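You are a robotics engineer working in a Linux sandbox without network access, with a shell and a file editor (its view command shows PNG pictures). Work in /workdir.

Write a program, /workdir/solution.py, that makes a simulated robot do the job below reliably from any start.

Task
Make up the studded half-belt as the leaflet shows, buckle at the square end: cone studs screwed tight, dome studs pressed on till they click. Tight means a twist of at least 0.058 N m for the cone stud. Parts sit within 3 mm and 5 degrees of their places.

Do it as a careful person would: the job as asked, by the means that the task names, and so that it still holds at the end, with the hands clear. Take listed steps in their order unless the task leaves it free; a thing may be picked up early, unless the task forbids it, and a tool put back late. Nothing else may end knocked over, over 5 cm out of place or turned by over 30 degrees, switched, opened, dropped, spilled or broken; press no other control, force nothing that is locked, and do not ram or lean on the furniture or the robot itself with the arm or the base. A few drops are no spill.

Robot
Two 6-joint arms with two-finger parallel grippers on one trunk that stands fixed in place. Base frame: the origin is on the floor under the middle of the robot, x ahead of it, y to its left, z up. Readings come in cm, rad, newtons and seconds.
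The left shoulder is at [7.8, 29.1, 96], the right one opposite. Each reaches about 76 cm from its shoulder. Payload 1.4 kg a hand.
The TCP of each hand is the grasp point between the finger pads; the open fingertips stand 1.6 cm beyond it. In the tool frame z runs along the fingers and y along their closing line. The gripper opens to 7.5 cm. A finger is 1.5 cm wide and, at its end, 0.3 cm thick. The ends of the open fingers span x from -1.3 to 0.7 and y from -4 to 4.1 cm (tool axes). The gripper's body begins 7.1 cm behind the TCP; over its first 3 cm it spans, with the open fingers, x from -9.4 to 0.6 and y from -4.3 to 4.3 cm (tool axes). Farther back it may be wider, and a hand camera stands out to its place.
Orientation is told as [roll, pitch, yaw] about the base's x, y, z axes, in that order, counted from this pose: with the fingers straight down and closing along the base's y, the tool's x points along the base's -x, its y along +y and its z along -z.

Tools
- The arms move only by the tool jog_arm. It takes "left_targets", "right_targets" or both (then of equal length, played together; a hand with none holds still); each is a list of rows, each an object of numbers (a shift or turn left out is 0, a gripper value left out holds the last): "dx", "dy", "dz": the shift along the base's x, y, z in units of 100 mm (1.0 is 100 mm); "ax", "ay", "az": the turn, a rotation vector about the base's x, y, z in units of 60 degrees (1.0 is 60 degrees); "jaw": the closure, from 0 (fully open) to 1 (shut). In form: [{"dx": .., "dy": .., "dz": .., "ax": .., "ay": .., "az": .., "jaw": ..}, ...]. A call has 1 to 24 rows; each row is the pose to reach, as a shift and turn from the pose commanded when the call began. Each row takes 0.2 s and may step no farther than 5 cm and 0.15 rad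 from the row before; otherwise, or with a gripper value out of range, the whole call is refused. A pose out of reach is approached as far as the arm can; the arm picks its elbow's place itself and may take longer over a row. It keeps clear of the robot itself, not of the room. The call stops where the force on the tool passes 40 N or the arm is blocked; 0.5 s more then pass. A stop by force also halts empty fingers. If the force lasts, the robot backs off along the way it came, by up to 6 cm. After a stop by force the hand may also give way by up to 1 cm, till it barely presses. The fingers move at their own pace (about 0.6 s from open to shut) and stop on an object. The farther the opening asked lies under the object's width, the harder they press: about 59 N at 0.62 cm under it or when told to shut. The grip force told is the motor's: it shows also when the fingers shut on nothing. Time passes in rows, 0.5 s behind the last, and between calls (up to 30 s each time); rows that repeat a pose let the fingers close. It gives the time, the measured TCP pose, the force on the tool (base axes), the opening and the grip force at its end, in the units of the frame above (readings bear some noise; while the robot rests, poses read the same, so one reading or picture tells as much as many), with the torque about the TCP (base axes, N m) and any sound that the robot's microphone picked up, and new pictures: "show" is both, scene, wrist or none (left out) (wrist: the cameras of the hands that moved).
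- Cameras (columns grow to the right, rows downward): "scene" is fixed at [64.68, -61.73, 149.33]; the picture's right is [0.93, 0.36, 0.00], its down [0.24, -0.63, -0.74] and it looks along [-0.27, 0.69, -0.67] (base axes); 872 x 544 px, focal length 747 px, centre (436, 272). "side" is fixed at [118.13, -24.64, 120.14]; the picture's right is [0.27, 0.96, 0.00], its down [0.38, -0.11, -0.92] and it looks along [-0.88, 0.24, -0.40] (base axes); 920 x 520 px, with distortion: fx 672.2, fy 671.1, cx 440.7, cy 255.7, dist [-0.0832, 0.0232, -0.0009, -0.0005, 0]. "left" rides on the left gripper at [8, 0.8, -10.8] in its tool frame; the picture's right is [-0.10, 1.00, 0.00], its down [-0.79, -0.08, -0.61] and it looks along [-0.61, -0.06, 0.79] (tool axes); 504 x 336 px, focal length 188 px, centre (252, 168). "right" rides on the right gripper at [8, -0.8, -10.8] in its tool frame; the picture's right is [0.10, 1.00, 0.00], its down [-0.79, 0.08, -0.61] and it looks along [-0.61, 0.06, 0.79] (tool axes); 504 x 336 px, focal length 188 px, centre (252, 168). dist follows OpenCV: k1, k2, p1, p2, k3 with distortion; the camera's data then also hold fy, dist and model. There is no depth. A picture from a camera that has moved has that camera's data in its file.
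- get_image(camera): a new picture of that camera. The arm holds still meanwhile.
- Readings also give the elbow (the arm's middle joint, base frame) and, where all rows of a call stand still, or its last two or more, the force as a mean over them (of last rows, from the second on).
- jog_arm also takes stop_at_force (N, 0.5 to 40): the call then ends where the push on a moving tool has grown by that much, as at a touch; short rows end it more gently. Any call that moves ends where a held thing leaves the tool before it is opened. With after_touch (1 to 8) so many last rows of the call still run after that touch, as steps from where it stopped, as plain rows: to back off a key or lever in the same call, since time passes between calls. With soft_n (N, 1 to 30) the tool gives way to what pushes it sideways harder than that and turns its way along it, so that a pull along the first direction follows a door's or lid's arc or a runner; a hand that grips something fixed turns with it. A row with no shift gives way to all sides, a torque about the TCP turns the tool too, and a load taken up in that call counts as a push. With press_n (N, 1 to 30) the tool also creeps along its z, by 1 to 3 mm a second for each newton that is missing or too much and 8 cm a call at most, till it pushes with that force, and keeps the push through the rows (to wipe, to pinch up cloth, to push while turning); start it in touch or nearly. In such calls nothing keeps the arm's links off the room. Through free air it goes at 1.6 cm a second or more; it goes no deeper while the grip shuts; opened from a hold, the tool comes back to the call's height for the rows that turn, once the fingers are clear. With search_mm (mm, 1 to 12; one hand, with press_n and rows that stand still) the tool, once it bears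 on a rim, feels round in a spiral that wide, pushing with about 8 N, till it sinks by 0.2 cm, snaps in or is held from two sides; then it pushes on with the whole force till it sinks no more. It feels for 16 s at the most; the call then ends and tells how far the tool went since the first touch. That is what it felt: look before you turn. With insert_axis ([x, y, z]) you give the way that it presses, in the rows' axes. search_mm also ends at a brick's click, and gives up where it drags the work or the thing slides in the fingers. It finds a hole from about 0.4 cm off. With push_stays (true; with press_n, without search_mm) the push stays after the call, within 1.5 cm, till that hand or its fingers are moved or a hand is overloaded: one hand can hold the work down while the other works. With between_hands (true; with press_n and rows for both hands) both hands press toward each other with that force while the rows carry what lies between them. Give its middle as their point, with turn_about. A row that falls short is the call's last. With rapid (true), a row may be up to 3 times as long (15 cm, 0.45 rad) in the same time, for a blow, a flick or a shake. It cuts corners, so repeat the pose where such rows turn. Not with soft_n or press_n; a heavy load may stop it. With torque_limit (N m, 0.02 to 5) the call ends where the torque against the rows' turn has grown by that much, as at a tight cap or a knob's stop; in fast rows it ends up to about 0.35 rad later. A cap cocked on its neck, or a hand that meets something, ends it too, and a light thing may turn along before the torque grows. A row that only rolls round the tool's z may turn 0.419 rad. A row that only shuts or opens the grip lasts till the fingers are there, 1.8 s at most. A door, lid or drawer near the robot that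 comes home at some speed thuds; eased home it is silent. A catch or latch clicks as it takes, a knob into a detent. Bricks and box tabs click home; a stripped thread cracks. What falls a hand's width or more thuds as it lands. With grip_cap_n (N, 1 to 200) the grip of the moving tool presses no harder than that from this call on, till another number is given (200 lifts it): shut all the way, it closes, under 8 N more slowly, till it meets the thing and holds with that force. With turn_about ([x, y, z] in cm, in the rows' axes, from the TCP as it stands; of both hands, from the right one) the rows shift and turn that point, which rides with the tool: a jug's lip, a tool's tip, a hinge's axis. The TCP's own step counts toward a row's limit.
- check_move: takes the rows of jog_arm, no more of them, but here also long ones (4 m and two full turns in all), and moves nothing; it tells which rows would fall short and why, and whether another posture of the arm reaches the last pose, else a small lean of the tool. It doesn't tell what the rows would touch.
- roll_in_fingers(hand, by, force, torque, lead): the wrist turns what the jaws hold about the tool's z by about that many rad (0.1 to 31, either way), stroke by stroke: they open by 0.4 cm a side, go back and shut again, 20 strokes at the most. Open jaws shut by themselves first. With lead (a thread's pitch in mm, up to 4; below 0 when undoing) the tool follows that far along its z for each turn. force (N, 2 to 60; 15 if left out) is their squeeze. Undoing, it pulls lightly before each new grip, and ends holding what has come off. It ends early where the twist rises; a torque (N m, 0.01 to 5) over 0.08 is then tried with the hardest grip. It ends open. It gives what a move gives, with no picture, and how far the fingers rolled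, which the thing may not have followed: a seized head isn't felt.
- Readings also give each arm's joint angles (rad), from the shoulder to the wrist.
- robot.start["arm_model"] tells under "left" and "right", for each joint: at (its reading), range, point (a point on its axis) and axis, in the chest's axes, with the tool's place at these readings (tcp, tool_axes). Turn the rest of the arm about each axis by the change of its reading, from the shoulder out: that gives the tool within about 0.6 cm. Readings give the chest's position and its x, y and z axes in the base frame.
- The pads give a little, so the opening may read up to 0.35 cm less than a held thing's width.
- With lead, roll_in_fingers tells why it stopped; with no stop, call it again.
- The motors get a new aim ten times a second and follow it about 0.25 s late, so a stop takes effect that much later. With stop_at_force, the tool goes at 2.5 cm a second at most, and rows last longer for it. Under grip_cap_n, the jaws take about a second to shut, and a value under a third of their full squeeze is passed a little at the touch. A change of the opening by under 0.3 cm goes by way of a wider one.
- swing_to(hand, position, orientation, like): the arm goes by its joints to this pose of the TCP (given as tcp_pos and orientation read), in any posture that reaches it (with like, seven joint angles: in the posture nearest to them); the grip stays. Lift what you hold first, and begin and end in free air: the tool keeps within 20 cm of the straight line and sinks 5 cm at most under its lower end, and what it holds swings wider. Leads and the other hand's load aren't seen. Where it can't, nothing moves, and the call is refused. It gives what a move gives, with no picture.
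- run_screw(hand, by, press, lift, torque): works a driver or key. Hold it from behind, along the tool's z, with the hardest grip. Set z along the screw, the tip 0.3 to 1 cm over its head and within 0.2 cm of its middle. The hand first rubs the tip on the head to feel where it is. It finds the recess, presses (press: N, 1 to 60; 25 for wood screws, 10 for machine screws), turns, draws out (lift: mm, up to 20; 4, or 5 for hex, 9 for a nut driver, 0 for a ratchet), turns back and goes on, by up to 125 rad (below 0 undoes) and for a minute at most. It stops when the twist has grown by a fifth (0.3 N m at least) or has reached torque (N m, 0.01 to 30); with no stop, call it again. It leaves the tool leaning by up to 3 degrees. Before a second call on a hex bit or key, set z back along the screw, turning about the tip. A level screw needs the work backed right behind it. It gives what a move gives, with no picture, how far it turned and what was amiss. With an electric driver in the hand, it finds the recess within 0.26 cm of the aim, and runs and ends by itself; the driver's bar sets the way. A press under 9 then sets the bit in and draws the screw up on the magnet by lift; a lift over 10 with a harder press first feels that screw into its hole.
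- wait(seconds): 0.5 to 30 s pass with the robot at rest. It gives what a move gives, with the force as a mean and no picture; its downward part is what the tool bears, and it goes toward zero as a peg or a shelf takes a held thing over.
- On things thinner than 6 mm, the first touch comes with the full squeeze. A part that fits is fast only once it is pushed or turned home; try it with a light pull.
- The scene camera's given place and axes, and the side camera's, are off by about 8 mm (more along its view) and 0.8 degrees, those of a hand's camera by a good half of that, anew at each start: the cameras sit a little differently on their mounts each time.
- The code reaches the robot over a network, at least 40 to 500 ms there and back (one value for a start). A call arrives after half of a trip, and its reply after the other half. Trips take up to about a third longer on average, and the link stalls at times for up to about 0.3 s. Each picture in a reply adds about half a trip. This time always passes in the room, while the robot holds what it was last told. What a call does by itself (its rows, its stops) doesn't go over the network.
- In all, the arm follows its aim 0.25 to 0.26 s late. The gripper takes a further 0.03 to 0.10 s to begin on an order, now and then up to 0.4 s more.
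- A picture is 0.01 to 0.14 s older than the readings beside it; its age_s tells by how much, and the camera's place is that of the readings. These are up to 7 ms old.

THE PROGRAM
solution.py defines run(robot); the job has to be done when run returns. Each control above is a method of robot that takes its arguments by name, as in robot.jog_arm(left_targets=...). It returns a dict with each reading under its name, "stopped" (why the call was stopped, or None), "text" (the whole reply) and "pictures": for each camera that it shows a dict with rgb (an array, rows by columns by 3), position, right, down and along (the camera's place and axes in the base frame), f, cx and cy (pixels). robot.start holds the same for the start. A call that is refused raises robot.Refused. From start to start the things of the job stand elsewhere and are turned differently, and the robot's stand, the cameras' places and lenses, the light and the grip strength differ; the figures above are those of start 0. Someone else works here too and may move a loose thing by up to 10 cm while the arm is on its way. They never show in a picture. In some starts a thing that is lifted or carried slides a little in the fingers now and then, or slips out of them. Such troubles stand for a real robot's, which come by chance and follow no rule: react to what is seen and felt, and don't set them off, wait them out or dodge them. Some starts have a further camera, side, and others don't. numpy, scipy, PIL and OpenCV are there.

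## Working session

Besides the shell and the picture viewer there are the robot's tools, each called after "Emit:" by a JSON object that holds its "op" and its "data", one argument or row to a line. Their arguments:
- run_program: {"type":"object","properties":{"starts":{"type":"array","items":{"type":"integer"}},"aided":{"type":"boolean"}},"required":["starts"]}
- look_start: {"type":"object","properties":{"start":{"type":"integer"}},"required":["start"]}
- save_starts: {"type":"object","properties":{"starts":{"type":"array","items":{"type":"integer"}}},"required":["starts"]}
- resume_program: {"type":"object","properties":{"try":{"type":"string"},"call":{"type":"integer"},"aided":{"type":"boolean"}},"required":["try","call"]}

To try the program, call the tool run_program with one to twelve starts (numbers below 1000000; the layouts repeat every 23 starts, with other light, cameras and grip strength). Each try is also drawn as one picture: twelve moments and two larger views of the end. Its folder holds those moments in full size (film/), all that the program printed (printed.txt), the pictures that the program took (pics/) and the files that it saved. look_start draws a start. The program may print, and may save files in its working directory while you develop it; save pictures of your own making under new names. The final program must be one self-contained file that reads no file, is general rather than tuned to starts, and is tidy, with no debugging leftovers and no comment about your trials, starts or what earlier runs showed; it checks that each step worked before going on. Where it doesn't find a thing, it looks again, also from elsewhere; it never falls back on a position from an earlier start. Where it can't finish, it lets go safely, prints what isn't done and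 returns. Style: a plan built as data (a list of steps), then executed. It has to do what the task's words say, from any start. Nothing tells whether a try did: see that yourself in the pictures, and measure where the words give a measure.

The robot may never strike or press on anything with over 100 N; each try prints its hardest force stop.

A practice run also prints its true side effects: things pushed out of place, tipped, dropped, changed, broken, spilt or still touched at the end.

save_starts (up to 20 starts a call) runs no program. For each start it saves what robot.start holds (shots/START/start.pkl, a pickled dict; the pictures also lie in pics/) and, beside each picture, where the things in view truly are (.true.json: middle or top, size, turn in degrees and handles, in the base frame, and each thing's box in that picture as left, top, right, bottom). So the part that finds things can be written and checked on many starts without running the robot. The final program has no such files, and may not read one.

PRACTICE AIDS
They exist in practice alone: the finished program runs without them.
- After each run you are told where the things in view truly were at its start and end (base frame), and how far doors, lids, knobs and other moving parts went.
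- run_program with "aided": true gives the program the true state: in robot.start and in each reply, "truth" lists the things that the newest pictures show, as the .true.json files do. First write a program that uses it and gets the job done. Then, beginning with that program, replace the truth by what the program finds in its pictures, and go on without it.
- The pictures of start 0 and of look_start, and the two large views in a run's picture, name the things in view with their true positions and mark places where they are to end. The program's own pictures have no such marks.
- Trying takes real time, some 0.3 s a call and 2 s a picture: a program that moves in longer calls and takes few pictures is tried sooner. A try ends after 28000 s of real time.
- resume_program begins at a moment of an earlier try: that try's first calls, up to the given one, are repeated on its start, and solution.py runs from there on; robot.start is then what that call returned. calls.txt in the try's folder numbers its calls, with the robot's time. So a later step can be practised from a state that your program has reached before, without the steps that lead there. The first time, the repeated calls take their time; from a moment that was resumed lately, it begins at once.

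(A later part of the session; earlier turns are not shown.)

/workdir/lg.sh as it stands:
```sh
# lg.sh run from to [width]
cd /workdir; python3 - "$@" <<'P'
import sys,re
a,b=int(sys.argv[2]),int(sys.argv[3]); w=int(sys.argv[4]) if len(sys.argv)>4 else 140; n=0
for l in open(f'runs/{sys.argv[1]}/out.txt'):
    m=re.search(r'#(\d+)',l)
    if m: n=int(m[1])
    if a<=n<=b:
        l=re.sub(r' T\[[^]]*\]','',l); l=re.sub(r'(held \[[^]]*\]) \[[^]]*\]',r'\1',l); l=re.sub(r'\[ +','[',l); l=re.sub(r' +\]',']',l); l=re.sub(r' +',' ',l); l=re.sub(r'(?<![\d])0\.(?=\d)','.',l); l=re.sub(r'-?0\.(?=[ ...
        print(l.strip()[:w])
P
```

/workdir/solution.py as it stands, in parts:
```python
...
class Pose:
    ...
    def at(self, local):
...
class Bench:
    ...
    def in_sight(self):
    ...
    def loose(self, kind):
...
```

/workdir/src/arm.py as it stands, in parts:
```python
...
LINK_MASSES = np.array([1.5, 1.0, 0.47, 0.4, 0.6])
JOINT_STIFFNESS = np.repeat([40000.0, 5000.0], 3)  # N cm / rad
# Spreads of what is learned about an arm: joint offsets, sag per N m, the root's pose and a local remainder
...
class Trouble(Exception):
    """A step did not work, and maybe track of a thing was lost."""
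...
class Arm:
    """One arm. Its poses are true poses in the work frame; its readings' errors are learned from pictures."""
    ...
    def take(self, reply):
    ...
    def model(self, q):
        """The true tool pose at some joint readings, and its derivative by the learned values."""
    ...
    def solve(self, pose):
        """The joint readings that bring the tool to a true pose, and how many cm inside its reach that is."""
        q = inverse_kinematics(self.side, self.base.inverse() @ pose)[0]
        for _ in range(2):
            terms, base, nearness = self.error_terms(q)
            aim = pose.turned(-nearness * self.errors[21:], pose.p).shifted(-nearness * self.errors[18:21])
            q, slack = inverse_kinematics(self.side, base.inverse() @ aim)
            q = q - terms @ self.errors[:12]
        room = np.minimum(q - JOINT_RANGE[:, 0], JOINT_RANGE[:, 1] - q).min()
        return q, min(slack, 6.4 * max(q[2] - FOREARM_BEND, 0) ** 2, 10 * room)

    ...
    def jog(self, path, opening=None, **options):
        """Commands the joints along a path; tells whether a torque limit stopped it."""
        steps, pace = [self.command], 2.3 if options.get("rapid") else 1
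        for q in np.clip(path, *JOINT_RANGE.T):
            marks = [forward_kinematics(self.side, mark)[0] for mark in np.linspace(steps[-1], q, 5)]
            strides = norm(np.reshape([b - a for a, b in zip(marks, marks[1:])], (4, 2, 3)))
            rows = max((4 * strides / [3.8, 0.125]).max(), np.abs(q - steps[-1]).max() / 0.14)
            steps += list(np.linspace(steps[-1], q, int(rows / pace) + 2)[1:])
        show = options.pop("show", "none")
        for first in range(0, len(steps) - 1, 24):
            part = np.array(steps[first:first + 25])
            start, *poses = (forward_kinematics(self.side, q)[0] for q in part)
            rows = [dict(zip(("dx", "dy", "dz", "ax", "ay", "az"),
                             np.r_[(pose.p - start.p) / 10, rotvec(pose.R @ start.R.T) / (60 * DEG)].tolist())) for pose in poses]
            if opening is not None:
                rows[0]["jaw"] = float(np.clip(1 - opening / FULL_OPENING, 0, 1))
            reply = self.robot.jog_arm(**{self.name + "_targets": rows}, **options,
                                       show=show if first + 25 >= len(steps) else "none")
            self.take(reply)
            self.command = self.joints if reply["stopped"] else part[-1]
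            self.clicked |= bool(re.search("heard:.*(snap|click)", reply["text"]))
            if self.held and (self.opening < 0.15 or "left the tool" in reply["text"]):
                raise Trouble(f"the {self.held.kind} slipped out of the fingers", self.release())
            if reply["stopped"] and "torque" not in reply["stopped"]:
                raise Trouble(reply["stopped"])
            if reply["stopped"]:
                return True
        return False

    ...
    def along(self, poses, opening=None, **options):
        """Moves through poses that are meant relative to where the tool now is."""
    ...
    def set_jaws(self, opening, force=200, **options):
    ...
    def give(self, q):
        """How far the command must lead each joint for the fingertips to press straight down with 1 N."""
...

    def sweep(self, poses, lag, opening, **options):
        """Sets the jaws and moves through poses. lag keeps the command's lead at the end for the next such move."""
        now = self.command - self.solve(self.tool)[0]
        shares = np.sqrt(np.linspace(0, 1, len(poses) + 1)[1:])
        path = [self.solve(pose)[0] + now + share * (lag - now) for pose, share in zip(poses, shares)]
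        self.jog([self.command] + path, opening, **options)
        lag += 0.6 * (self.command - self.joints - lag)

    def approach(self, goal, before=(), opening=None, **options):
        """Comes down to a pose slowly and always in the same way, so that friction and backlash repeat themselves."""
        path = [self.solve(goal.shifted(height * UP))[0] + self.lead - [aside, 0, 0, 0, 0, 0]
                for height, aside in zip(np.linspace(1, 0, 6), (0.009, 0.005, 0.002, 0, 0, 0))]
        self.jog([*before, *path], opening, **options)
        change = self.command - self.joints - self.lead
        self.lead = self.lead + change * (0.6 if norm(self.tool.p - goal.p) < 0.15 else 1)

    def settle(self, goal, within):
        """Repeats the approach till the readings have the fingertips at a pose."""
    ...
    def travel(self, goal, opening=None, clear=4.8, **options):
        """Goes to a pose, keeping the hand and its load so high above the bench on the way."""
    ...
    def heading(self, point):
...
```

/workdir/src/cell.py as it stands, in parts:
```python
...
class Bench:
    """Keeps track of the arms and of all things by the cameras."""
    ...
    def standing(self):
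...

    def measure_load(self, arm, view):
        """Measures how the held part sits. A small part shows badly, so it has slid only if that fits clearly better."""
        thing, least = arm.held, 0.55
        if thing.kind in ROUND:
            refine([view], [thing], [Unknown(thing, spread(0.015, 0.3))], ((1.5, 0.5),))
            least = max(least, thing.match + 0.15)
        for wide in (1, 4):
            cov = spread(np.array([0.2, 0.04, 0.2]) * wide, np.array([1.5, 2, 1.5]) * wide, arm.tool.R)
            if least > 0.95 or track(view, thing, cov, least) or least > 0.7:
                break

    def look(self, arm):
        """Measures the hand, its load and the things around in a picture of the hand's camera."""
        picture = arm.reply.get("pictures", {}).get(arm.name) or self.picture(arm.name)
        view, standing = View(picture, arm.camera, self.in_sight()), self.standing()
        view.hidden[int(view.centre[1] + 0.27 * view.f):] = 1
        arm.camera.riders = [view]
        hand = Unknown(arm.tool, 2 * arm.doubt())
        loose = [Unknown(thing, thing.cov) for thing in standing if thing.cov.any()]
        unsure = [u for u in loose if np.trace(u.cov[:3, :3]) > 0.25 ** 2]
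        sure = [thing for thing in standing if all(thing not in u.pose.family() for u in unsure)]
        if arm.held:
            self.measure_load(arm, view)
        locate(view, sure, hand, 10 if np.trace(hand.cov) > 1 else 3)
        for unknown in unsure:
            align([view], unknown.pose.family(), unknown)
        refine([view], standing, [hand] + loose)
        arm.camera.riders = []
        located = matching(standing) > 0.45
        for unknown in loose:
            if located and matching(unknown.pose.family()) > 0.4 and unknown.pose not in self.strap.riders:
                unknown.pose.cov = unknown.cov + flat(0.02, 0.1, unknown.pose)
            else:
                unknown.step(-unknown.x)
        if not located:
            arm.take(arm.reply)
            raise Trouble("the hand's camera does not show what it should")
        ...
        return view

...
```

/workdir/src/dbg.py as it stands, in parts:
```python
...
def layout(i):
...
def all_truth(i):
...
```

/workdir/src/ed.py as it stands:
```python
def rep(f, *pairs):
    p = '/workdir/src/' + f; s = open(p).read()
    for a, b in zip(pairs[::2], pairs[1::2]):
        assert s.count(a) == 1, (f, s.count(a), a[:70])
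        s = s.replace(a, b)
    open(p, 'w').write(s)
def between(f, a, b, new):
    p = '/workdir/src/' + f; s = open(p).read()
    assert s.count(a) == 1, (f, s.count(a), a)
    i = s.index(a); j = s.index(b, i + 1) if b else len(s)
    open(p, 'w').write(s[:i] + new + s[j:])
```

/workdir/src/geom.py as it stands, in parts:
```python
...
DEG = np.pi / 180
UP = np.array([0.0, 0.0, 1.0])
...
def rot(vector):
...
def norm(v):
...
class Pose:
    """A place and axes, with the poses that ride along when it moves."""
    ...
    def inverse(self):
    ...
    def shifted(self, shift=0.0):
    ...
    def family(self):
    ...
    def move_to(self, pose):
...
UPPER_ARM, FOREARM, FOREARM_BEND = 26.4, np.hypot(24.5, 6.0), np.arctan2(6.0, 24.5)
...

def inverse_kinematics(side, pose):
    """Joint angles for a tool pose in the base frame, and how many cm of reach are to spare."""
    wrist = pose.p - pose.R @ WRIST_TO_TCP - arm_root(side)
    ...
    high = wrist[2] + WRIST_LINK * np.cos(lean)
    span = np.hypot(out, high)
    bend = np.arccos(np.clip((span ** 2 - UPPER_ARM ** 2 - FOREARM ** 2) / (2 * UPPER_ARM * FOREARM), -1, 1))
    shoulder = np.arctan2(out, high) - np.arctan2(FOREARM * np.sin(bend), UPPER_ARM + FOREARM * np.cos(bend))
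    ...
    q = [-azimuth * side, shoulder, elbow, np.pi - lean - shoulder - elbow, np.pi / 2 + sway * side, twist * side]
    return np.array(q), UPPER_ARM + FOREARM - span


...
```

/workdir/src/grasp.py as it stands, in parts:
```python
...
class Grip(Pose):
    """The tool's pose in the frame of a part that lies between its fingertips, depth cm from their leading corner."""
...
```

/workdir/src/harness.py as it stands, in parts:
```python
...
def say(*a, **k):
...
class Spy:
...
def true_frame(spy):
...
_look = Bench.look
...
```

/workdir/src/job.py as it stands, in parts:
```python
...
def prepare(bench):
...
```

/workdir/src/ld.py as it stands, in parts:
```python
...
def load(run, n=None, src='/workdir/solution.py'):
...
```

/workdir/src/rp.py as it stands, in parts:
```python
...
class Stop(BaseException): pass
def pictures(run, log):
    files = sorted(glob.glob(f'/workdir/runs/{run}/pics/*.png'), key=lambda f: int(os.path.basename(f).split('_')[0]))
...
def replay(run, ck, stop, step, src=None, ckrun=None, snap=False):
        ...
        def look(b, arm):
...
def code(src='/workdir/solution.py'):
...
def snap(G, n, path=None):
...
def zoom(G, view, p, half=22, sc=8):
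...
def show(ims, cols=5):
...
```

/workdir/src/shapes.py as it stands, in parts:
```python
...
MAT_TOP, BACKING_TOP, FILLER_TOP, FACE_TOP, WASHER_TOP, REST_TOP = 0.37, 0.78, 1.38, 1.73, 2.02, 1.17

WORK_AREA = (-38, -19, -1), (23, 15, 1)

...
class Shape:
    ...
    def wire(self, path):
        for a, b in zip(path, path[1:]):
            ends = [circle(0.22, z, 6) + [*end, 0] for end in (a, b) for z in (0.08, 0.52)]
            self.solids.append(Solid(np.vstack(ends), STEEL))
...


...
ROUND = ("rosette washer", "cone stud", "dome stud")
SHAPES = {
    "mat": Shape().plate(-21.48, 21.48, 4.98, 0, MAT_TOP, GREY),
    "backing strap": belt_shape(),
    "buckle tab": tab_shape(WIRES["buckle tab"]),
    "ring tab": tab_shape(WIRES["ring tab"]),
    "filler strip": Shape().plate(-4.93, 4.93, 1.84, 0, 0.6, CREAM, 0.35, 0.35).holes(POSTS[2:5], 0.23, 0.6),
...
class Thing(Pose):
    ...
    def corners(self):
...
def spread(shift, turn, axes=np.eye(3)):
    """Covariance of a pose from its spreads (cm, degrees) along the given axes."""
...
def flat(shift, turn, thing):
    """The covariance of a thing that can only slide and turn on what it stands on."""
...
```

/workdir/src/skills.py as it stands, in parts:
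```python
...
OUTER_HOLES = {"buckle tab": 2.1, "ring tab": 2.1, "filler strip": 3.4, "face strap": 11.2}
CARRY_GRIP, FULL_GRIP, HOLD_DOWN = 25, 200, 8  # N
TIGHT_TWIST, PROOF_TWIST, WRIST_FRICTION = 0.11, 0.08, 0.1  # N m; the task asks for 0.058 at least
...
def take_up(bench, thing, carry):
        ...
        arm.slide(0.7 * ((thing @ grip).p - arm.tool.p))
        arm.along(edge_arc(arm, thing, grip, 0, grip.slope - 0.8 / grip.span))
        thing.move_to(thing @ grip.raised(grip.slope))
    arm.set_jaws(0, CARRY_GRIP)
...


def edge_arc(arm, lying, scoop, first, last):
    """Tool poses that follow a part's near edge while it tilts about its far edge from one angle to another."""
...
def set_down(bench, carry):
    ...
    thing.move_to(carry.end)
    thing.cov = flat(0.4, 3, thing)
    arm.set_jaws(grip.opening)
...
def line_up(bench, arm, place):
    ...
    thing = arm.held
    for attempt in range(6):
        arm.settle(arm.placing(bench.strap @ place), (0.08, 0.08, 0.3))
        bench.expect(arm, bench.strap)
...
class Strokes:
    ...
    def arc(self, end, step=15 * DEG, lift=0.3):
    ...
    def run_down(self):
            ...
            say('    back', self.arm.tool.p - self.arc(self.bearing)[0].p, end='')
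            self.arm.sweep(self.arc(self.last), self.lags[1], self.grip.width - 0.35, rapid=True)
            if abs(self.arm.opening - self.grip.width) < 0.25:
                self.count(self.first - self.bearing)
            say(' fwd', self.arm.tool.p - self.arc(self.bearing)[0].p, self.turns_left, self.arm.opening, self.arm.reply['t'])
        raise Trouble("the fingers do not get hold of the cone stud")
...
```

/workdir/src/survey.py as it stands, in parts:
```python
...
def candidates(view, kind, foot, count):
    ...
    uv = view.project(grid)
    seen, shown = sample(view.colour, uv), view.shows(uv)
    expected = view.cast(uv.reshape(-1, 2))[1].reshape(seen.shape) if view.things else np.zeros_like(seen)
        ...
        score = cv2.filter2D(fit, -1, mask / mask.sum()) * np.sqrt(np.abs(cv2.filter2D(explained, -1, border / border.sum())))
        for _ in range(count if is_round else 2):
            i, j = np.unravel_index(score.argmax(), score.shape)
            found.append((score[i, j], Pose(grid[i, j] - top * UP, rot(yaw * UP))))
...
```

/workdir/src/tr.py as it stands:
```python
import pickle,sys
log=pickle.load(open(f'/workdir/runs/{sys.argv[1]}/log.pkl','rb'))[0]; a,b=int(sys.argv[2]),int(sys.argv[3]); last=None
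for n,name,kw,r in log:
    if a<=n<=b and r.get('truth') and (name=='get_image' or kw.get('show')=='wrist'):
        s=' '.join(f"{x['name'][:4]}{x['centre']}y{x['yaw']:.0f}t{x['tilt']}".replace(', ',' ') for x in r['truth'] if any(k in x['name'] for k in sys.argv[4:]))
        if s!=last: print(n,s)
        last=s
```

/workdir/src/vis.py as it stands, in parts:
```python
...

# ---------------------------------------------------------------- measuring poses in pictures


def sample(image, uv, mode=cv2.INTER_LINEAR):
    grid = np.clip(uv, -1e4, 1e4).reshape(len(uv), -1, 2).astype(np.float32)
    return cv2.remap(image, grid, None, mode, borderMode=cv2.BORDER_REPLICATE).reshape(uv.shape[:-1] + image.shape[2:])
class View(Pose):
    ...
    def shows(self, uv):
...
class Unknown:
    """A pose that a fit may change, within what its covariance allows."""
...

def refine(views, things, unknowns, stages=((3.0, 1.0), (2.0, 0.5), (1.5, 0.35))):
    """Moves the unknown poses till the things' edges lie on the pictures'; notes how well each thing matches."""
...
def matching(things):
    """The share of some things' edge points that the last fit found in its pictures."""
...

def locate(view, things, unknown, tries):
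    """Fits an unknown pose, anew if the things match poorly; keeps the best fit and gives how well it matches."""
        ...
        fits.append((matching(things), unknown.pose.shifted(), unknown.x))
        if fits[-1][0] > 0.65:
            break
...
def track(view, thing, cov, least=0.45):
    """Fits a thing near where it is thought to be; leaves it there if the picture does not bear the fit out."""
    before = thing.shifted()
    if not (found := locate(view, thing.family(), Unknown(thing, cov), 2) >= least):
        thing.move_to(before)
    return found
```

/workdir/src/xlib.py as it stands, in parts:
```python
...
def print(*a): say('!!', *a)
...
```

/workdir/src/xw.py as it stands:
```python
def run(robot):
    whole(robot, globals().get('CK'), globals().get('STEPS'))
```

```bash
cd /workdir/src; cat > x6.py <<'P'
def run(robot):
    spy = Spy(robot); true_frame(spy); b = Bench(spy); prepare(b); arm = b.arms[0]
    X = np.array([-0.009,0.003,-0.012,0.08,-0.011,-0.022,0,0.001,0,0.01,0.008,0,0.662,-0.217,-0.734,0.001,-0.011,0.001,0,0,0,0,0,0])
    Arm.doubt = lambda s: spread(0.8, 2.0); Arm.learn = lambda s, c: None; arm.errors = X; arm.take(arm.reply)
    def P(x, a, pitch, dz):
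        c = np.array([x, 0.9, FACE_TOP + 0.3 + dz]); return Pose(c, rot((arm.heading(c) + a * DEG) * UP)) @ Grip([0, 0, 0.7], 1.37, 0.55, pitch)
    def meas(tag):
        m = arm.model(arm.joints)[0]
        try: _look(b, arm)
        except Trouble: pass
        d = arm.tool - m; say(tag, arm.joints, d[:3], d[3:] / DEG, f'{matching(b.standing()):.2f}', arm.reply['left_wrist_force'], arm.reply['left_joint angles'][2]); arm.take(arm.reply)
    try:
        for w in ((7, 0, 46, 3), (7, 60, 46, 3), (7, -60, 46, 3), (7, -60, 46, 8), (4, -60, 46, 3), (0, -60, 46, 3), (7, 0, 26, 3), (7, 0, 23, 3), (7, 0, 46, 3)):
            arm.travel(P(*w), 2.6, clear=4, show='wrist'); meas(w)
        lag = arm.command - arm.joints
        for a0, a1, rapid in ((0, 60, True), (60, -60, True), (-60, 60, False), (60, -60, False)):
            arm.sweep([P(7, a, 46, 3) for a in np.linspace(a0, a1, 9)[1:]], lag.copy(), 2.6, rapid=rapid, show='wrist'); meas((a1, rapid))
            arm.take(spy.wait(seconds=2)); meas('wait')
            arm.jog([arm.command], show='wrist'); meas('jog0')
    except Exception: say(traceback.format_exc())
P
python build.py x6.py
```

```text
1735 lines
```

Emit:
{"op": "run_program", "data": {
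  "starts": [30],
  "aided": true
}}

```text
start 30: the program ran to its end; ended at 67 s after 15 calls; force stops 1, the hardest at 40 N; side effects: none; picture: runs/033_start30/film.png
truly, at the start (base frame, cm): buckle tab middle [31.7, 8.3, 75.5], turned -69.0 degrees; ring tab middle [52.9, -11.6, 75.5], turned 137.0 degrees; filler strip middle [72.1, 5.1, 75.5], turned -53.0 degrees; face strap middle [57.5, 19.1, 75.4], turned -44.0 degrees; rosette washer middle [43.2, 3.8, 75.3], turned -48.0 degrees; rosette washer middle [47.0, -0.4, 75.3], turned -48.0 degrees; cone stud middle [36.9, -2.0, 75.0], turned 119.0 degrees; cone stud middle [39.2, -6.7, 75.0], turned -61.0 degrees; cone stud middle [44.0, -9.2, 75.0], turned -166.0 degrees; cone stud middle [51.7, -21.6, 75.0], turned -141.0 degrees; dome stud middle [40.7, 0.0, 74.6], turned -73.0 degrees; dome stud middle [43.0, -5.1, 74.6], turned -47.0 degrees; dome stud middle [59.9, -10.3, 74.6], turned -127.0 degrees; strap rest middle [31.8, 8.1, 74.6], turned -69.0 degrees; washer rest middle [45.1, 1.7, 74.6], turned -48.0 degrees; strap rest middle [52.8, -11.6, 74.6], turned -43.0 degrees
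truly, at the end (base frame, cm): buckle tab middle [31.7, 8.3, 75.5], turned -69.0 degrees; ring tab middle [52.9, -11.6, 75.5], turned 137.0 degrees; filler strip middle [72.1, 5.1, 75.5], turned -53.0 degrees; face strap middle [57.5, 19.1, 75.4], turned -44.0 degrees; rosette washer middle [43.2, 3.8, 75.3], turned -48.0 degrees; rosette washer middle [47.0, -0.4, 75.3], turned -48.0 degrees; cone stud middle [36.9, -2.0, 75.0], turned 119.0 degrees; cone stud middle [39.2, -6.7, 75.0], turned -61.0 degrees; cone stud middle [44.0, -9.2, 75.0], turned -166.0 degrees; cone stud middle [51.7, -21.6, 75.0], turned -141.0 degrees; dome stud middle [40.7, 0.0, 74.6], turned -73.0 degrees; dome stud middle [43.0, -5.1, 74.6], turned -47.0 degrees; dome stud middle [59.9, -10.3, 74.6], turned -127.0 degrees; backing strap middle [52.7, 6.0, 75.6], turned -45.0 degrees; washer rest middle [45.1, 1.7, 74.6], turned -48.0 degrees; strap rest middle [52.8, -11.6, 74.6], turned -43.0 degrees
truly, parts that move: brown box lid flap turns from 90 (shut) to 0 (open) degrees: 0 at the start, 0 to 0 on the way, 0 at the end; brown box left lid wing turns from 90 (shut) to 0 (open) degrees: 0 at the start, 0 to 0 on the way, 0 at the end; brown box lid turns from 90 (shut) to 0 (open) degrees: 0 at the start, 0 to 0 on the way, 0 at the end
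```

```bash
cd /workdir; tail -n +7 runs/033_start30/out.txt | sed -E 's/ +/ /g' | cut -c1-170
```

```text
(7, 0, 46, 3) [ 0.51 0.84 1.49 -0.07 1.57 0.01] [-0.12 0.6 -0.03] [ 0.44 0.04 -0.05] 0.88 [3.0, -0.9, 0.3] 0.0
(7, 60, 46, 3) [0.66 1.21 0.71 0.78 2.31 1.08] [-0.23 0.57 -0.16] [ 0.6 0.31 -0.16] 0.90 [1.8, -2.0, -0.6] 0.0
(7, -60, 46, 3) [ 0.35 1.23 0.65 0.84 0.84 -1.05] [-0.57 0.4 -0.18] [ 0.35 0.33 -0.06] 0.94 [5.6, -1.5, -0.4] 0.0
 #15 stopped in row 8 (left hand): the force on the tool passed its limit at 40 N (the readings are from after the 
Traceback (most recent call last):
 File "solution.py", line 1728, in run
 arm.travel(P(*w), 2.6, clear=4, show='wrist'); meas(w)
 ~~~~~~~~~~^^^^^^^^^^^^^^^^^^^^^^^^^^^^^^^^^^^
 File "solution.py", line 942, in travel
 self.approach(goal, path[:1] + path, opening, **options)
 ~~~~~~~~~~~~~^^^^^^^^^^^^^^^^^^^^^^^^^^^^^^^^^^^^^^^^^^^
 File "solution.py", line 908, in approach
 self.jog([*before, *path], opening, **options)
 ~~~~~~~~^^^^^^^^^^^^^^^^^^^^^^^^^^^^^^^^^^^^^^
 File "solution.py", line 847, in jog
 raise Trouble(reply["stopped"])
<run_path>.Trouble: stopped in row 8 (left hand): the force on the tool passed its limit at 40 N (the readings are from after the stop); the commanded pose is now the mea
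```

```bash
cd /workdir/src; sed -i 's/((7, 0, 46, 3), (7, 60, 46, 3), .*, (7, 0, 46, 3)):/((7, 0, 46, 3),):/; s/0.662,-0.217,-0.734/0.62,0.31,-0.734/' x6.py; python build.py x6.py
```

```text
1735 lines
```

Emit:
{"op": "run_program", "data": {
  "starts": [30],
  "aided": true
}}

```text
start 30: the program ran to its end; ended at 89 s after 29 calls; force stops 0; side effects: none; picture: runs/034_start30/film.png
truly, at the start (base frame, cm): buckle tab middle [31.7, 8.3, 75.5], turned -69.0 degrees; ring tab middle [52.9, -11.6, 75.5], turned 137.0 degrees; filler strip middle [72.1, 5.1, 75.5], turned -53.0 degrees; face strap middle [57.5, 19.1, 75.4], turned -44.0 degrees; rosette washer middle [43.2, 3.8, 75.3], turned -48.0 degrees; rosette washer middle [47.0, -0.4, 75.3], turned -48.0 degrees; cone stud middle [36.9, -2.0, 75.0], turned 119.0 degrees; cone stud middle [39.2, -6.7, 75.0], turned -61.0 degrees; cone stud middle [44.0, -9.2, 75.0], turned -166.0 degrees; cone stud middle [51.7, -21.6, 75.0], turned -141.0 degrees; dome stud middle [40.7, 0.0, 74.6], turned -73.0 degrees; dome stud middle [43.0, -5.1, 74.6], turned -47.0 degrees; dome stud middle [59.9, -10.3, 74.6], turned -127.0 degrees; strap rest middle [31.8, 8.1, 74.6], turned -69.0 degrees; washer rest middle [45.1, 1.7, 74.6], turned -48.0 degrees; strap rest middle [52.8, -11.6, 74.6], turned -43.0 degrees
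truly, at the end (base frame, cm): buckle tab middle [31.7, 8.3, 75.5], turned -69.0 degrees; ring tab middle [52.9, -11.6, 75.5], turned 137.0 degrees; filler strip middle [72.1, 5.1, 75.5], turned -53.0 degrees; face strap middle [57.5, 19.1, 75.4], turned -44.0 degrees; rosette washer middle [43.2, 3.8, 75.3], turned -48.0 degrees; rosette washer middle [47.0, -0.4, 75.3], turned -48.0 degrees; cone stud middle [36.9, -2.0, 75.0], turned 119.0 degrees; cone stud middle [39.2, -6.7, 75.0], turned -61.0 degrees; cone stud middle [44.0, -9.2, 75.0], turned -166.0 degrees; cone stud middle [51.7, -21.6, 75.0], turned -141.0 degrees; dome stud middle [40.7, 0.0, 74.6], turned -73.0 degrees; dome stud middle [43.0, -5.1, 74.6], turned -47.0 degrees; dome stud middle [59.9, -10.3, 74.6], turned -127.0 degrees; backing strap middle [52.7, 6.0, 75.6], turned -45.0 degrees; washer rest middle [45.1, 1.7, 74.6], turned -48.0 degrees; strap rest middle [72.1, 5.1, 74.6], turned -53.0 degrees
truly, parts that move: brown box lid flap turns from 90 (shut) to 0 (open) degrees: 0 at the start, 0 to 0 on the way, 0 at the end; brown box left lid wing turns from 90 (shut) to 0 (open) degrees: 0 at the start, 0 to 0 on the way, 0 at the end; brown box lid turns from 90 (shut) to 0 (open) degrees: 0 at the start, 0 to 0 on the way, 0 at the end
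```

```bash
cd /workdir; tail -n +7 runs/034_start30/out.txt | sed -E 's/ +/ /g' | cut -c1-170
```

```text
(7, 0, 46, 3) [ 0.52 0.84 1.49 -0.07 1.58 0.02] [-0.06 0.09 -0.01] [ 0.46 -0.04 -0.14] 0.88 [-2.0, 1.3, 2.1] 0.0
(60, True) [0.67 1.22 0.69 0.79 2.32 1.09] [-0.97 -0.09 -1.27] [ 0.28 2.42 -0.22] 0.90 [-5.3, 4.8, 0.5] 0.0
wait [0.67 1.22 0.68 0.8 2.32 1.09] [-0.19 0.02 -0.08] [ 0.55 0.24 -0.24] 0.90 [-4.7, 5.6, -0.8] 0.0
jog0 [0.67 1.22 0.68 0.8 2.32 1.09] [-0.18 0.01 -0.09] [ 0.55 0.24 -0.24] 0.89 [-5.2, 4.5, 0.2] 0.0
(-60, True) [ 0.37 1.19 0.73 0.75 0.86 -1.03] [-1.49 -0.89 -2.02] [-1.02 3.55 -0.32] 0.94 [-8.2, 2.8, 0.3] 0.0
wait [ 0.37 1.2 0.72 0.77 0.86 -1.03] [-0.26 -0.31 -0.06] [ 0.46 0.26 -0.23] 0.92 [-8.3, 1.7, -0.3] 0.0
jog0 [ 0.37 1.2 0.72 0.77 0.86 -1.03] [-0.27 -0.31 -0.07] [ 0.45 0.24 -0.21] 0.92 [-8.0, 2.0, 0.9] 0.0
(60, False) [0.67 1.21 0.7 0.78 2.31 1.08] [-0.14 0.07 -0.1 ] [ 0.7 0.26 -0.08] 0.90 [-7.7, 8.2, 0.1] 0.0
wait [0.67 1.21 0.69 0.79 2.31 1.08] [-0.16 0.05 -0.1 ] [ 0.62 0.27 -0.18] 0.90 [-4.7, 5.6, 1.0] 0.0
jog0 [0.67 1.21 0.69 0.79 2.31 1.08] [-0.16 0.04 -0.11] [ 0.62 0.27 -0.2 ] 0.91 [-4.9, 5.3, 0.7] 0.0
(-60, False) [ 0.37 1.19 0.73 0.76 0.86 -1.03] [-0.22 -0.31 -0.07] [ 0.39 0.3 -0.16] 0.94 [-10.5, 2.8, 0.9] 0.0
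wait [ 0.37 1.2 0.72 0.77 0.86 -1.03] [-0.26 -0.28 -0.04] [ 0.43 0.26 -0.2 ] 0.92 [-7.4, 2.5, 0.0] 0.0
jog0 [ 0.37 1.2 0.72 0.76 0.86 -1.03] [-0.25 -0.28 -0.04] [ 0.43 0.27 -0.2 ] 0.93 [-6.9, 2.4, 0.8] 0.0
```

```bash
cd /workdir/src; export OPENBLAS_NUM_THREADS=1; sh ../lg.sh 030_start23 11 65 130;  python tr.py 030_start23 1 65 buckle backing; python - <<'P'
import pickle
for run,a,b,h in (('36',39,49,'right'),('37',35,41,'left'),('41',40,47,'right')):
  log=pickle.load(open(f'/workdir/runs/030_start{run}/log.pkl','rb'))[0]
  for n,name,kw,r in log:
    if a<=n<=b and name=='jog_arm': print(run,n,len(kw[h+'_targets']),r[h+'_tcp_pos'],r[h+'_joint angles'][3],r[h+'_wrist_force'],r[h+'_grip_width'])
P
python mont.py 2 0.7 - ../runs/030_start36/v/034r.jpg ../runs/030_start36/v/043r.jpg ../runs/030_start37/v/036l.jpg ../runs/030_start37/v/042l.jpg
```

```text
#11 l [.36 .63 -.36] 3.7 M.94
#11 l [.03 .03 -.07] .2 M.93
#11 l [-.04 -.09 0] .3 M.92
== buckle tab -9.1 #11 t=43.0 real=31
take Grip left cost .0 pitch 10 roll 0 at [-1.2 0 .6] from [-17.73 -12.2 1.17] to [-9.13 -.01 1.93] spare 7.0 9.2
#12 l [-.07 -.14 .27] .2 M.87
#15 l [-.07 .04 .06] .2 M.89
got #17 F[2.3 -.8 -3.3] w3.54 g22.9
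#18 l [-.04 .02 -.02] .1 M.89 held [-.28 -.01 .03] m=.70 [[-.27 .03 .05] foot 4.1 tilt 0 yaw -45.0]
#21 l [.01 -.02 .01] .1 M.87 held [-.08 0 .03] m=.75 [[-.38 -.03 0] foot 3.1 tilt 2 yaw -45.0]
#23 l [-.01 0 0] .1 M.88 held [0 0 0] m=.75 [[-.35 0 -.02] foot 3.0 tilt 2 yaw -45.0]
#28 l [.04 .02 .14] .3 M.89 held [0 0 .01] m=.73 [[-.41 -.02 -.01] foot 2.5 tilt 3 yaw -45.0]
sunk -.01 ahead .65 [.08 .01 2.03] [.08 .02 2.04] #28 F[-4.3 1. 15.5] w3.54 g23.6
#30 l [-.01 -.07 -.13] .2 M.88 held [0 0 .01] m=.73 [[-.43 .02 -.02] foot 3.6 tilt 2 yaw -45.0]
#34 l [-.02 .01 0] .1 M.88 held [0 0 -.01] m=.72 [[-.38 -.02 -.05] foot 3.0 tilt 2 yaw -45.0]
#36 l [.01 -.03 0] .1 M.88 held [0 0 0] m=.73 [[-.42 0 -.01] foot 2.8 tilt 3 yaw -45.0]
#41 l [.06 .04 .18] .2 M.87 held [0 0 0] m=.73 [[-.41 .03 -.01] foot 2.5 tilt 2 yaw -45.0]
sunk -.0 ahead .72 [.06 -.05 2.03] [.06 -.05 2.03] #41 F[-3.6 2.2 19.3] w3.54 g22.7
#43 l [-.07 .02 -.14] .2 M.87 held [0 0 0] m=.74 [[-.39 .02 -.02] foot 3.6 tilt 2 yaw -45.0]
#45 l [.01 -.07 -.03] .1 M.87 held [0 0 0] m=.73 [[-.37 .01 -.03] foot 2.9 tilt 2 yaw -45.0]
#50 l [.08 .01 .19] .3 M.88 held [0 0 .01] m=.73 [[-.45 -.02 0] foot 2.5 tilt 2 yaw -45.0]
sunk .01 ahead .69 [-.07 -.02 2.02] [-.07 -.03 2.02] #50 F[-3.1 .5 18.9] w3.54 g23.1
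#52 l [-.1 .05 -.16] .3 M.88 held [0 0 0] m=.72 [[-.37 .03 0] foot 3.6 tilt 2 yaw -45.0]
#55 l [-.01 -.02 -.01] .1 M.88 held [0 0 0] m=.73 [[-.38 -.03 -.02] foot 2.9 tilt 2 yaw -45.0]
#63 l [-.01 -.02 -.02] .1 M.87 held [.01 0 -.01] m=.80 [[-.44 -.01 -.01] foot .8 tilt 3 yaw -45.0]
sunk 1.69 ahead .04 [.29 .04 .33] [.29 .03 .34] #63 F[-3.2 1.5 1.8] w3.54 g22.9
#65 l [-.05 .05 -.06] .1 M.87
seat buckle tab .7 [-.01 -.02 0] .13 strap [.01 -.03 0] .11 [[-.07 -.06 .02] foot .8 tilt 0 yaw -44.0]
== filler strip .0 #65 t=128.6 real=115
take Grip left cost 2.5 pitch 46 roll 0 at [0 0 .6] from [10.35 11.64 1.17] to [.01 -.03 1.93] spare 2.6 10.4
3 buck[27.2 14.7 75.5]y-55t0
6 buck[27.2 14.7 75.5]y-55t0 back[49.1 9.6 75.6]y-45t0
18 buck[41.8 17.1 78.5]y-45t0 back[49.1 9.6 75.6]y-45t0
21 buck[41.5 17.1 77.6]y-45t2 back[49.1 9.6 75.6]y-45t0
23 buck[41.5 17.2 77.5]y-45t2 back[49.1 9.6 75.6]y-45t0
28 buck[41.5 17.2 77.1]y-45t3 back[49.1 9.6 75.6]y-45t0
30 buck[41.4 17.3 78.1]y-45t2 back[49.2 9.6 75.6]y-45t0
34 buck[41.4 17.3 77.5]y-45t2 back[49.2 9.6 75.6]y-45t0
36 buck[41.4 17.2 77.4]y-45t3 back[49.2 9.6 75.6]y-45t0
41 buck[41.5 17.2 77.1]y-45t2 back[49.2 9.6 75.6]y-45t0
43 buck[41.5 17.3 78.1]y-45t2 back[49.2 9.6 75.6]y-45t0
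45 buck[41.4 17.3 77.4]y-45t2 back[49.2 9.6 75.6]y-45t0
50 buck[41.4 17.3 77.1]y-45t2 back[49.2 9.5 75.6]y-45t0
52 buck[41.6 17.2 78.2]y-45t2 back[49.2 9.5 75.6]y-45t0
55 buck[41.6 17.1 77.4]y-45t2 back[49.2 9.5 75.6]y-45t0
63 buck[41.7 17.1 75.4]y-45t3 back[49.2 9.6 75.6]y-45t0
65 buck[41.6 16.9 75.1]y-44t0 back[49.1 9.5 75.6]y-45t0
36 40 6 [68.99, -4.6, 75.48] 0.93 [-5.7, -2.9, 2.6] 2.2
36 41 6 [69.12, -4.51, 75.7] 0.932 [-0.8, -1.3, 2.5] 2.2
36 42 6 [69.1, -4.53, 75.61] 0.93 [2.9, 2.3, -1.1] 2.2
36 44 4 [70.4, -5.11, 75.7] 0.836 [-8.4, -3.8, 3.2] 2.2
36 45 1 [70.46, -5.2, 75.53] 0.833 [-6.7, -3.9, 3.1] 2.2
36 46 6 [71.14, -5.66, 79.19] 0.838 [-0.9, 0.3, -2.8] 2.2
36 47 1 [71.19, -5.57, 79.57] 0.831 [0.9, 0.3, -1.1] 0.0
36 48 1 [71.16, -5.62, 79.46] 0.834 [2.6, 1.1, 0.1] 2.2
36 49 24 [29.66, -53.8, 96.16] 1.637 [3.8, -3.3, 1.2] 2.2
37 35 6 [65.9, 1.97, 75.1] 1.208 [-6.1, 1.8, 2.8] 2.15
37 37 4 [66.79, 0.73, 75.28] 1.105 [-5.1, 3.4, 2.5] 2.15
37 38 1 [66.77, 0.8, 75.09] 1.103 [4.4, -0.6, -1.7] 2.15
37 39 6 [67.7, -0.2, 79.67] 1.009 [-1.2, 1.3, -1.9] 2.15
37 40 1 [67.66, -0.07, 79.73] 1.014 [7.9, -2.9, -0.4] 0.47
37 41 3 [67.72, -0.09, 80.95] 1.011 [6.5, -3.1, -2.5] 0.51
41 40 6 [73.36, -8.29, 76.88] 0.941 [-7.3, -1.9, 1.9] 2.21
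41 42 4 [74.41, -7.25, 77.23] 0.794 [-8.6, -3.1, 2.7] 2.21
41 43 1 [74.47, -7.13, 77.12] 0.782 [-0.9, 0.4, 0.9] 2.21
41 44 6 [74.66, -6.95, 78.02] 0.75 [10.1, 2.7, -4.0] 2.21
41 45 1 [74.94, -6.86, 78.65] 0.757 [10.5, 3.6, -2.9] 0.55
41 46 3 [74.64, -7.01, 79.22] 0.778 [8.7, 2.9, -3.5] 0.55
41 47 24 [37.44, 15.33, 81.12] 1.993 [1.3, 1.3, -0.5] 0.55
```

View /workdir/tmp/m.png

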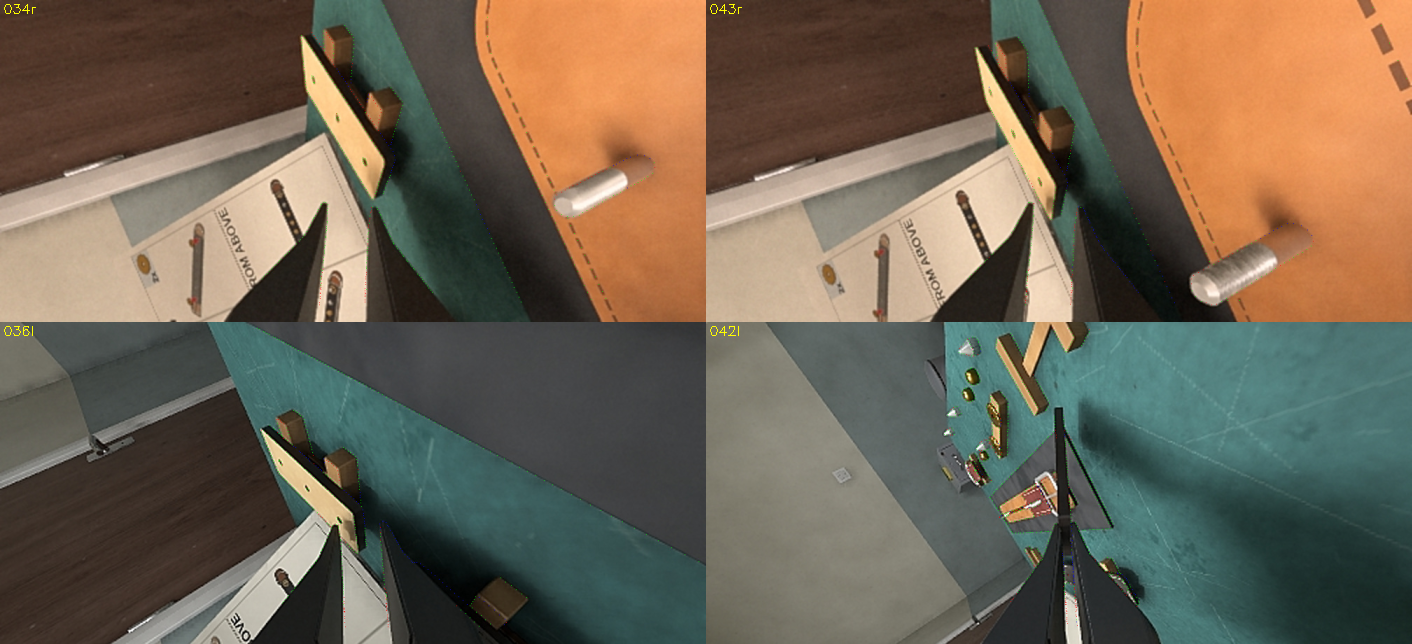

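```bash
cd /workdir/src; export OPENBLAS_NUM_THREADS=1; cat > /tmp/a.py <<'P'
import sys; sys.path.insert(0,'/workdir/src')
from rp import *
replay('030_start23',11,30,0,snap=True)
G=code('/workdir/runs/030_start23/solution.py'); ims=[]
for n in (15,18,21):
    b,arm=snap(G,n); t=arm.held or b.loose('buckle tab')[0]
    v=G['View'](arm.reply['pictures'][arm.name],arm.camera,b.in_sight())
    if n==18: ims.append(zoom(G,v,t.at([-3,0,0]),70,4))
    v=b.look(arm); ims.append(zoom(G,v,t.at([-3,0,0]),70,4))
show(ims[:3],3)
P
python /tmp/a.py
```

```text
  look#15 l [-0.07  0.04  0.06] 0.2 M0.89 
  look#18 l [-0.04  0.02 -0.02] 0.1 M0.89 held [-0.28 -0.01  0.03] [0.01 1.6  0.03] m=0.70 [true-est [-0.27  0.03  0.05] foot 4.1 tilt 0 yaw -45.0]
  look#21 l [ 0.01 -0.02  0.01] 0.1 M0.87 held [-0.08 -0.    0.03] [0.14 0.54 0.04] m=0.75 [true-est [-0.38 -0.03  0.  ] foot 3.1 tilt 2 yaw -45.0]
```

View /workdir/tmp/m.png

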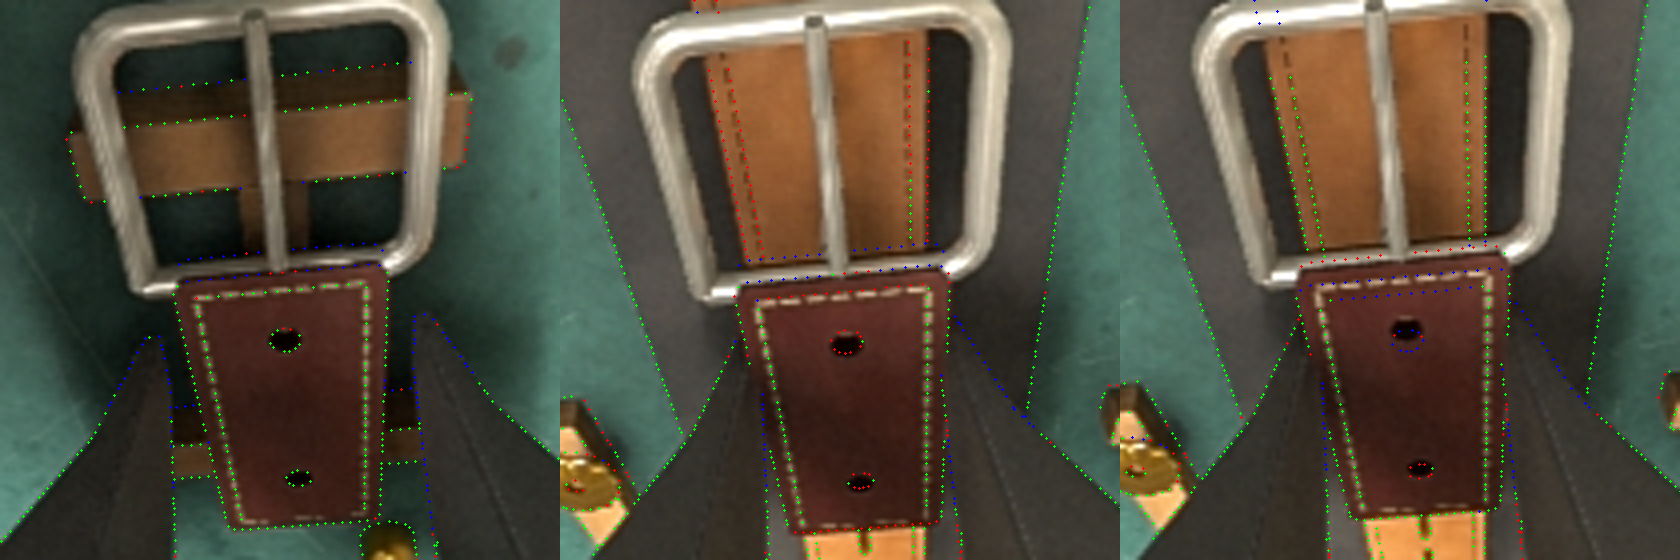

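```bash
cd /workdir/src; export OPENBLAS_NUM_THREADS=1; cat > /tmp/e.py <<'P'
import sys; sys.path.insert(0,'/workdir/src')
from ed import *
rep('shapes.py','for a, b in zip(path, path[1:]):\n            ends','for a, b in zip(path, path[1:] + path[:1]):\n            ends')
rep('geom.py','''def inverse_kinematics(side, pose):
    """Joint angles for a tool pose in the base frame, and how many cm of reach are to spare."""''',
'''def inverse_kinematics(side, pose, reserve=0.0):
    """Joint angles for a tool pose in the base frame, or for one short of it that leaves a reserve of reach; the reach to spare."""''',
'''    span = np.hypot(out, high)
''','''    spare = UPPER_ARM + FOREARM - np.hypot(out, high)
    span = UPPER_ARM + FOREARM - max(spare, reserve)
    out = np.sign(out) * np.sqrt(max(span ** 2 - high ** 2, 0))
''','return np.array(q), UPPER_ARM + FOREARM - span','return np.array(q), spare')
rep('arm.py','q, slack = inverse_kinematics(self.side, base.inverse() @ aim)','q, slack = inverse_kinematics(self.side, base.inverse() @ aim, 0.36)',
'''            rows = max((4 * strides / [3.8, 0.125]).max(), np.abs(q - steps[-1]).max() / 0.14)
            steps += list(np.linspace(steps[-1], q, int(rows / pace) + 2)[1:])''',
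'''            rows = max((4 * strides / [3.8, 0.125]).max() / pace, (np.abs(q - steps[-1]) / JOINT_STRIDES).max())
            steps += list(np.linspace(steps[-1], q, int(rows) + 2)[1:])''',
'JOINT_STIFFNESS = ','JOINT_STRIDES = np.array([0.14, 0.07, 0.11, 0.12, 0.25, 0.3])  # rad per row; in faster rows the tool dips\nJOINT_STIFFNESS = ')
between('arm.py','    def sweep(','    def approach(','''    def sweep(self, poses, lag, opening, force=0.0, **options):
        """Sets the jaws and moves through poses, pressing down with a force. lag keeps the command's lead for the next such move."""
        now = self.command - self.solve(self.tool)[0]
        shares = np.sqrt(np.linspace(0, 1, len(poses) + 1)[1:])
        path = [self.solve(pose)[0] + now + share * (lag - now) for pose, share in zip(poses, shares)]
        self.jog([self.command] + [q + force * self.give(q) for q in path], opening, **options)
        if norm(self.tool.p - poses[-1].p) > 1.2:
            raise Trouble("something holds the hand off its way")
        miss = self.solve(poses[-1])[0] - self.joints
        lag += 0.6 * miss

''')
between('cell.py','    def measure_load(','    def look(','''    def measure_load(self, arm, view):
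        """Measures how the held part sits. It has slid in the fingers only if that fits the picture clearly better."""
        thing, small = arm.held, arm.held.kind in ROUND
        slid = spread((0.2, 0.04, 0.2), (1.5, 2, 1.5), arm.tool.R)
        refine([view], [thing], [Unknown(thing, spread(0.015, 0.3) if small else slid / 2)], FINE_STAGES[2 * small:])
        for wide in (1, 16):
            if (least := max(0.55, thing.match + (0.15 if small else 0.05))) < (0.95 if wide == 1 else 0.78):
                track(view, thing, wide * slid, least)

''')
rep('vis.py','stages=((3.0, 1.0), (2.0, 0.5), (1.5, 0.35))','stages=FINE_STAGES',
'''in pictures

''','''in pictures

FINE_STAGES = (3.0, 1.0), (2.0, 0.5), (1.5, 0.35)  # how far an edge is sought, and how near it should lie (pixels)

''',
'''    before = thing.shifted()
    if not (found := locate(view, thing.family(), Unknown(thing, cov), 2) >= least):
        thing.move_to(before)
    return found''','''    before, match = thing.shifted(), thing.match
    if not (found := locate(view, thing.family(), Unknown(thing, cov), 2, max(least, 0.65)) >= least):
        thing.move_to(before)
        thing.match = match
    return found''',
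'def locate(view, things, unknown, tries):','def locate(view, things, unknown, tries, enough=0.65):','if fits[-1][0] > 0.65:','if fits[-1][0] > enough:')
P
python /tmp/e.py; python - <<'P'
import sys; sys.path.insert(0,'/workdir/src')
from dbg import *
import collections
R=collections.defaultdict(list)
for i in range(23):
    W,things,cam=layout(i)
    for t in things[2:]: R[t.kind].append(np.r_[t.corners[:,:2].min(0),t.corners[:,:2].max(0)])
    for t in all_truth(i):
        if t['name'] not in SHAPES and 'rest' not in t['name']:
            p=W.at(t['centre']); R['*'+t['name']].append(np.r_[p[:2],p[:2]])
            if i==0: print(t['name'],t.get('size'),t.get('yaw'),p.round(1))
for k,v in R.items():
    v=np.array(v); print(k,len(v),v[:,:2].min(0).round(1),v[:,2:].max(0).round(1))
P
```

```text
buckle tab 23 [-30.1 -19.1] [-7.5 -4.1]
tab rest 46 [-27.7 -20.3] [22.5 -5.1]
ring tab 23 [  6.8 -18.4] [24.5 -6.7]
filler strip 23 [2.1 7.6] [24.2 17.9]
filler rest 23 [3.9 6.7] [22.9 18.8]
face strap 23 [-29.1   6.8] [ 7.6 19.7]
face rest 23 [-26.1   6.1] [ 4.9 20. ]
rosette washer 46 [-12.5 -11.8] [ 9.1 -6.6]
cone stud 92 [-22.3 -20.9] [19.8 -7.3]
dome stud 69 [-14.7 -19.3] [16.9 -5.7]
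washer rest 16 [-13.7 -12.1] [10.1 -6.9]
*brown box lid flap 11 [-42.3  -2. ] [-42.   -1.8]
*brown box right lid wing 1 [-50.3 -12.3] [-50.3 -12.3]
```

```bash
cd /workdir/src; export OPENBLAS_NUM_THREADS=1; cat > /tmp/e.py <<'P'
import sys; sys.path.insert(0,'/workdir/src')
from ed import *
rep('shapes.py','WORK_AREA = (-38, -19, -1), (23, 15, 1)','WORK_AREA, SEARCH_AREA = ((-38, -19, -1), (23, 15, 1)), ((-40, -28, -1), (30, 18, 9))')
rep('survey.py','seen, shown = sample(view.colour, uv), view.shows(uv)','seen, shown = sample(view.colour, uv), view.shows(uv) & (np.clip(grid, *SEARCH_AREA) == grid).all(-1)') if 0 else 0
rep('survey.py','        for _ in range(count if is_round else 2):\n','        score *= (np.clip(grid, *SEARCH_AREA) == grid).all(-1)\n        for _ in range(count if is_round else 2):\n')
rep('skills.py','''        arm.along(edge_arc(arm, thing, grip, 0, grip.slope - 0.8 / grip.span))
''','''        arm.set_jaws(0, LIGHT_GRIP)
        arm.along(edge_arc(arm, thing, grip, 0, grip.slope - 0.8 / grip.span))
''','CARRY_GRIP, FULL_GRIP, HOLD_DOWN = 25, 200, 8  # N','LIGHT_GRIP, CARRY_GRIP, FULL_GRIP, HOLD_DOWN = 12, 25, 200, 8  # N',
'thing.cov = flat(0.4, 3, thing)','thing.cov = flat(1.0, 6, thing)',
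'''    for attempt in range(6):
        arm.settle(arm.placing''','''    for attempt in range(10):
        arm.settle(arm.placing''',
'self.arm.sweep(self.arc(self.last), self.lags[1], self.grip.width - 0.35, rapid=True)',
'''lift = (self.arm.tool @ self.grip.inverse()).p[2] - self.seat.p[2]
            self.arm.sweep(self.arc(self.last, lift=lift), self.lags[1], self.grip.width - 0.35, HOLD_DOWN / 2, rapid=True)''',
"self.turns_left, self.arm.opening, self.arm.reply['t'])","self.turns_left, self.arm.opening, self.arm.push, self.bench.strap.p[:2], self.bench.strap.yaw / DEG)")
P
python /tmp/e.py; python build.py xw.py "STEPS=range(0,4)"
```

```text
1727 lines
```

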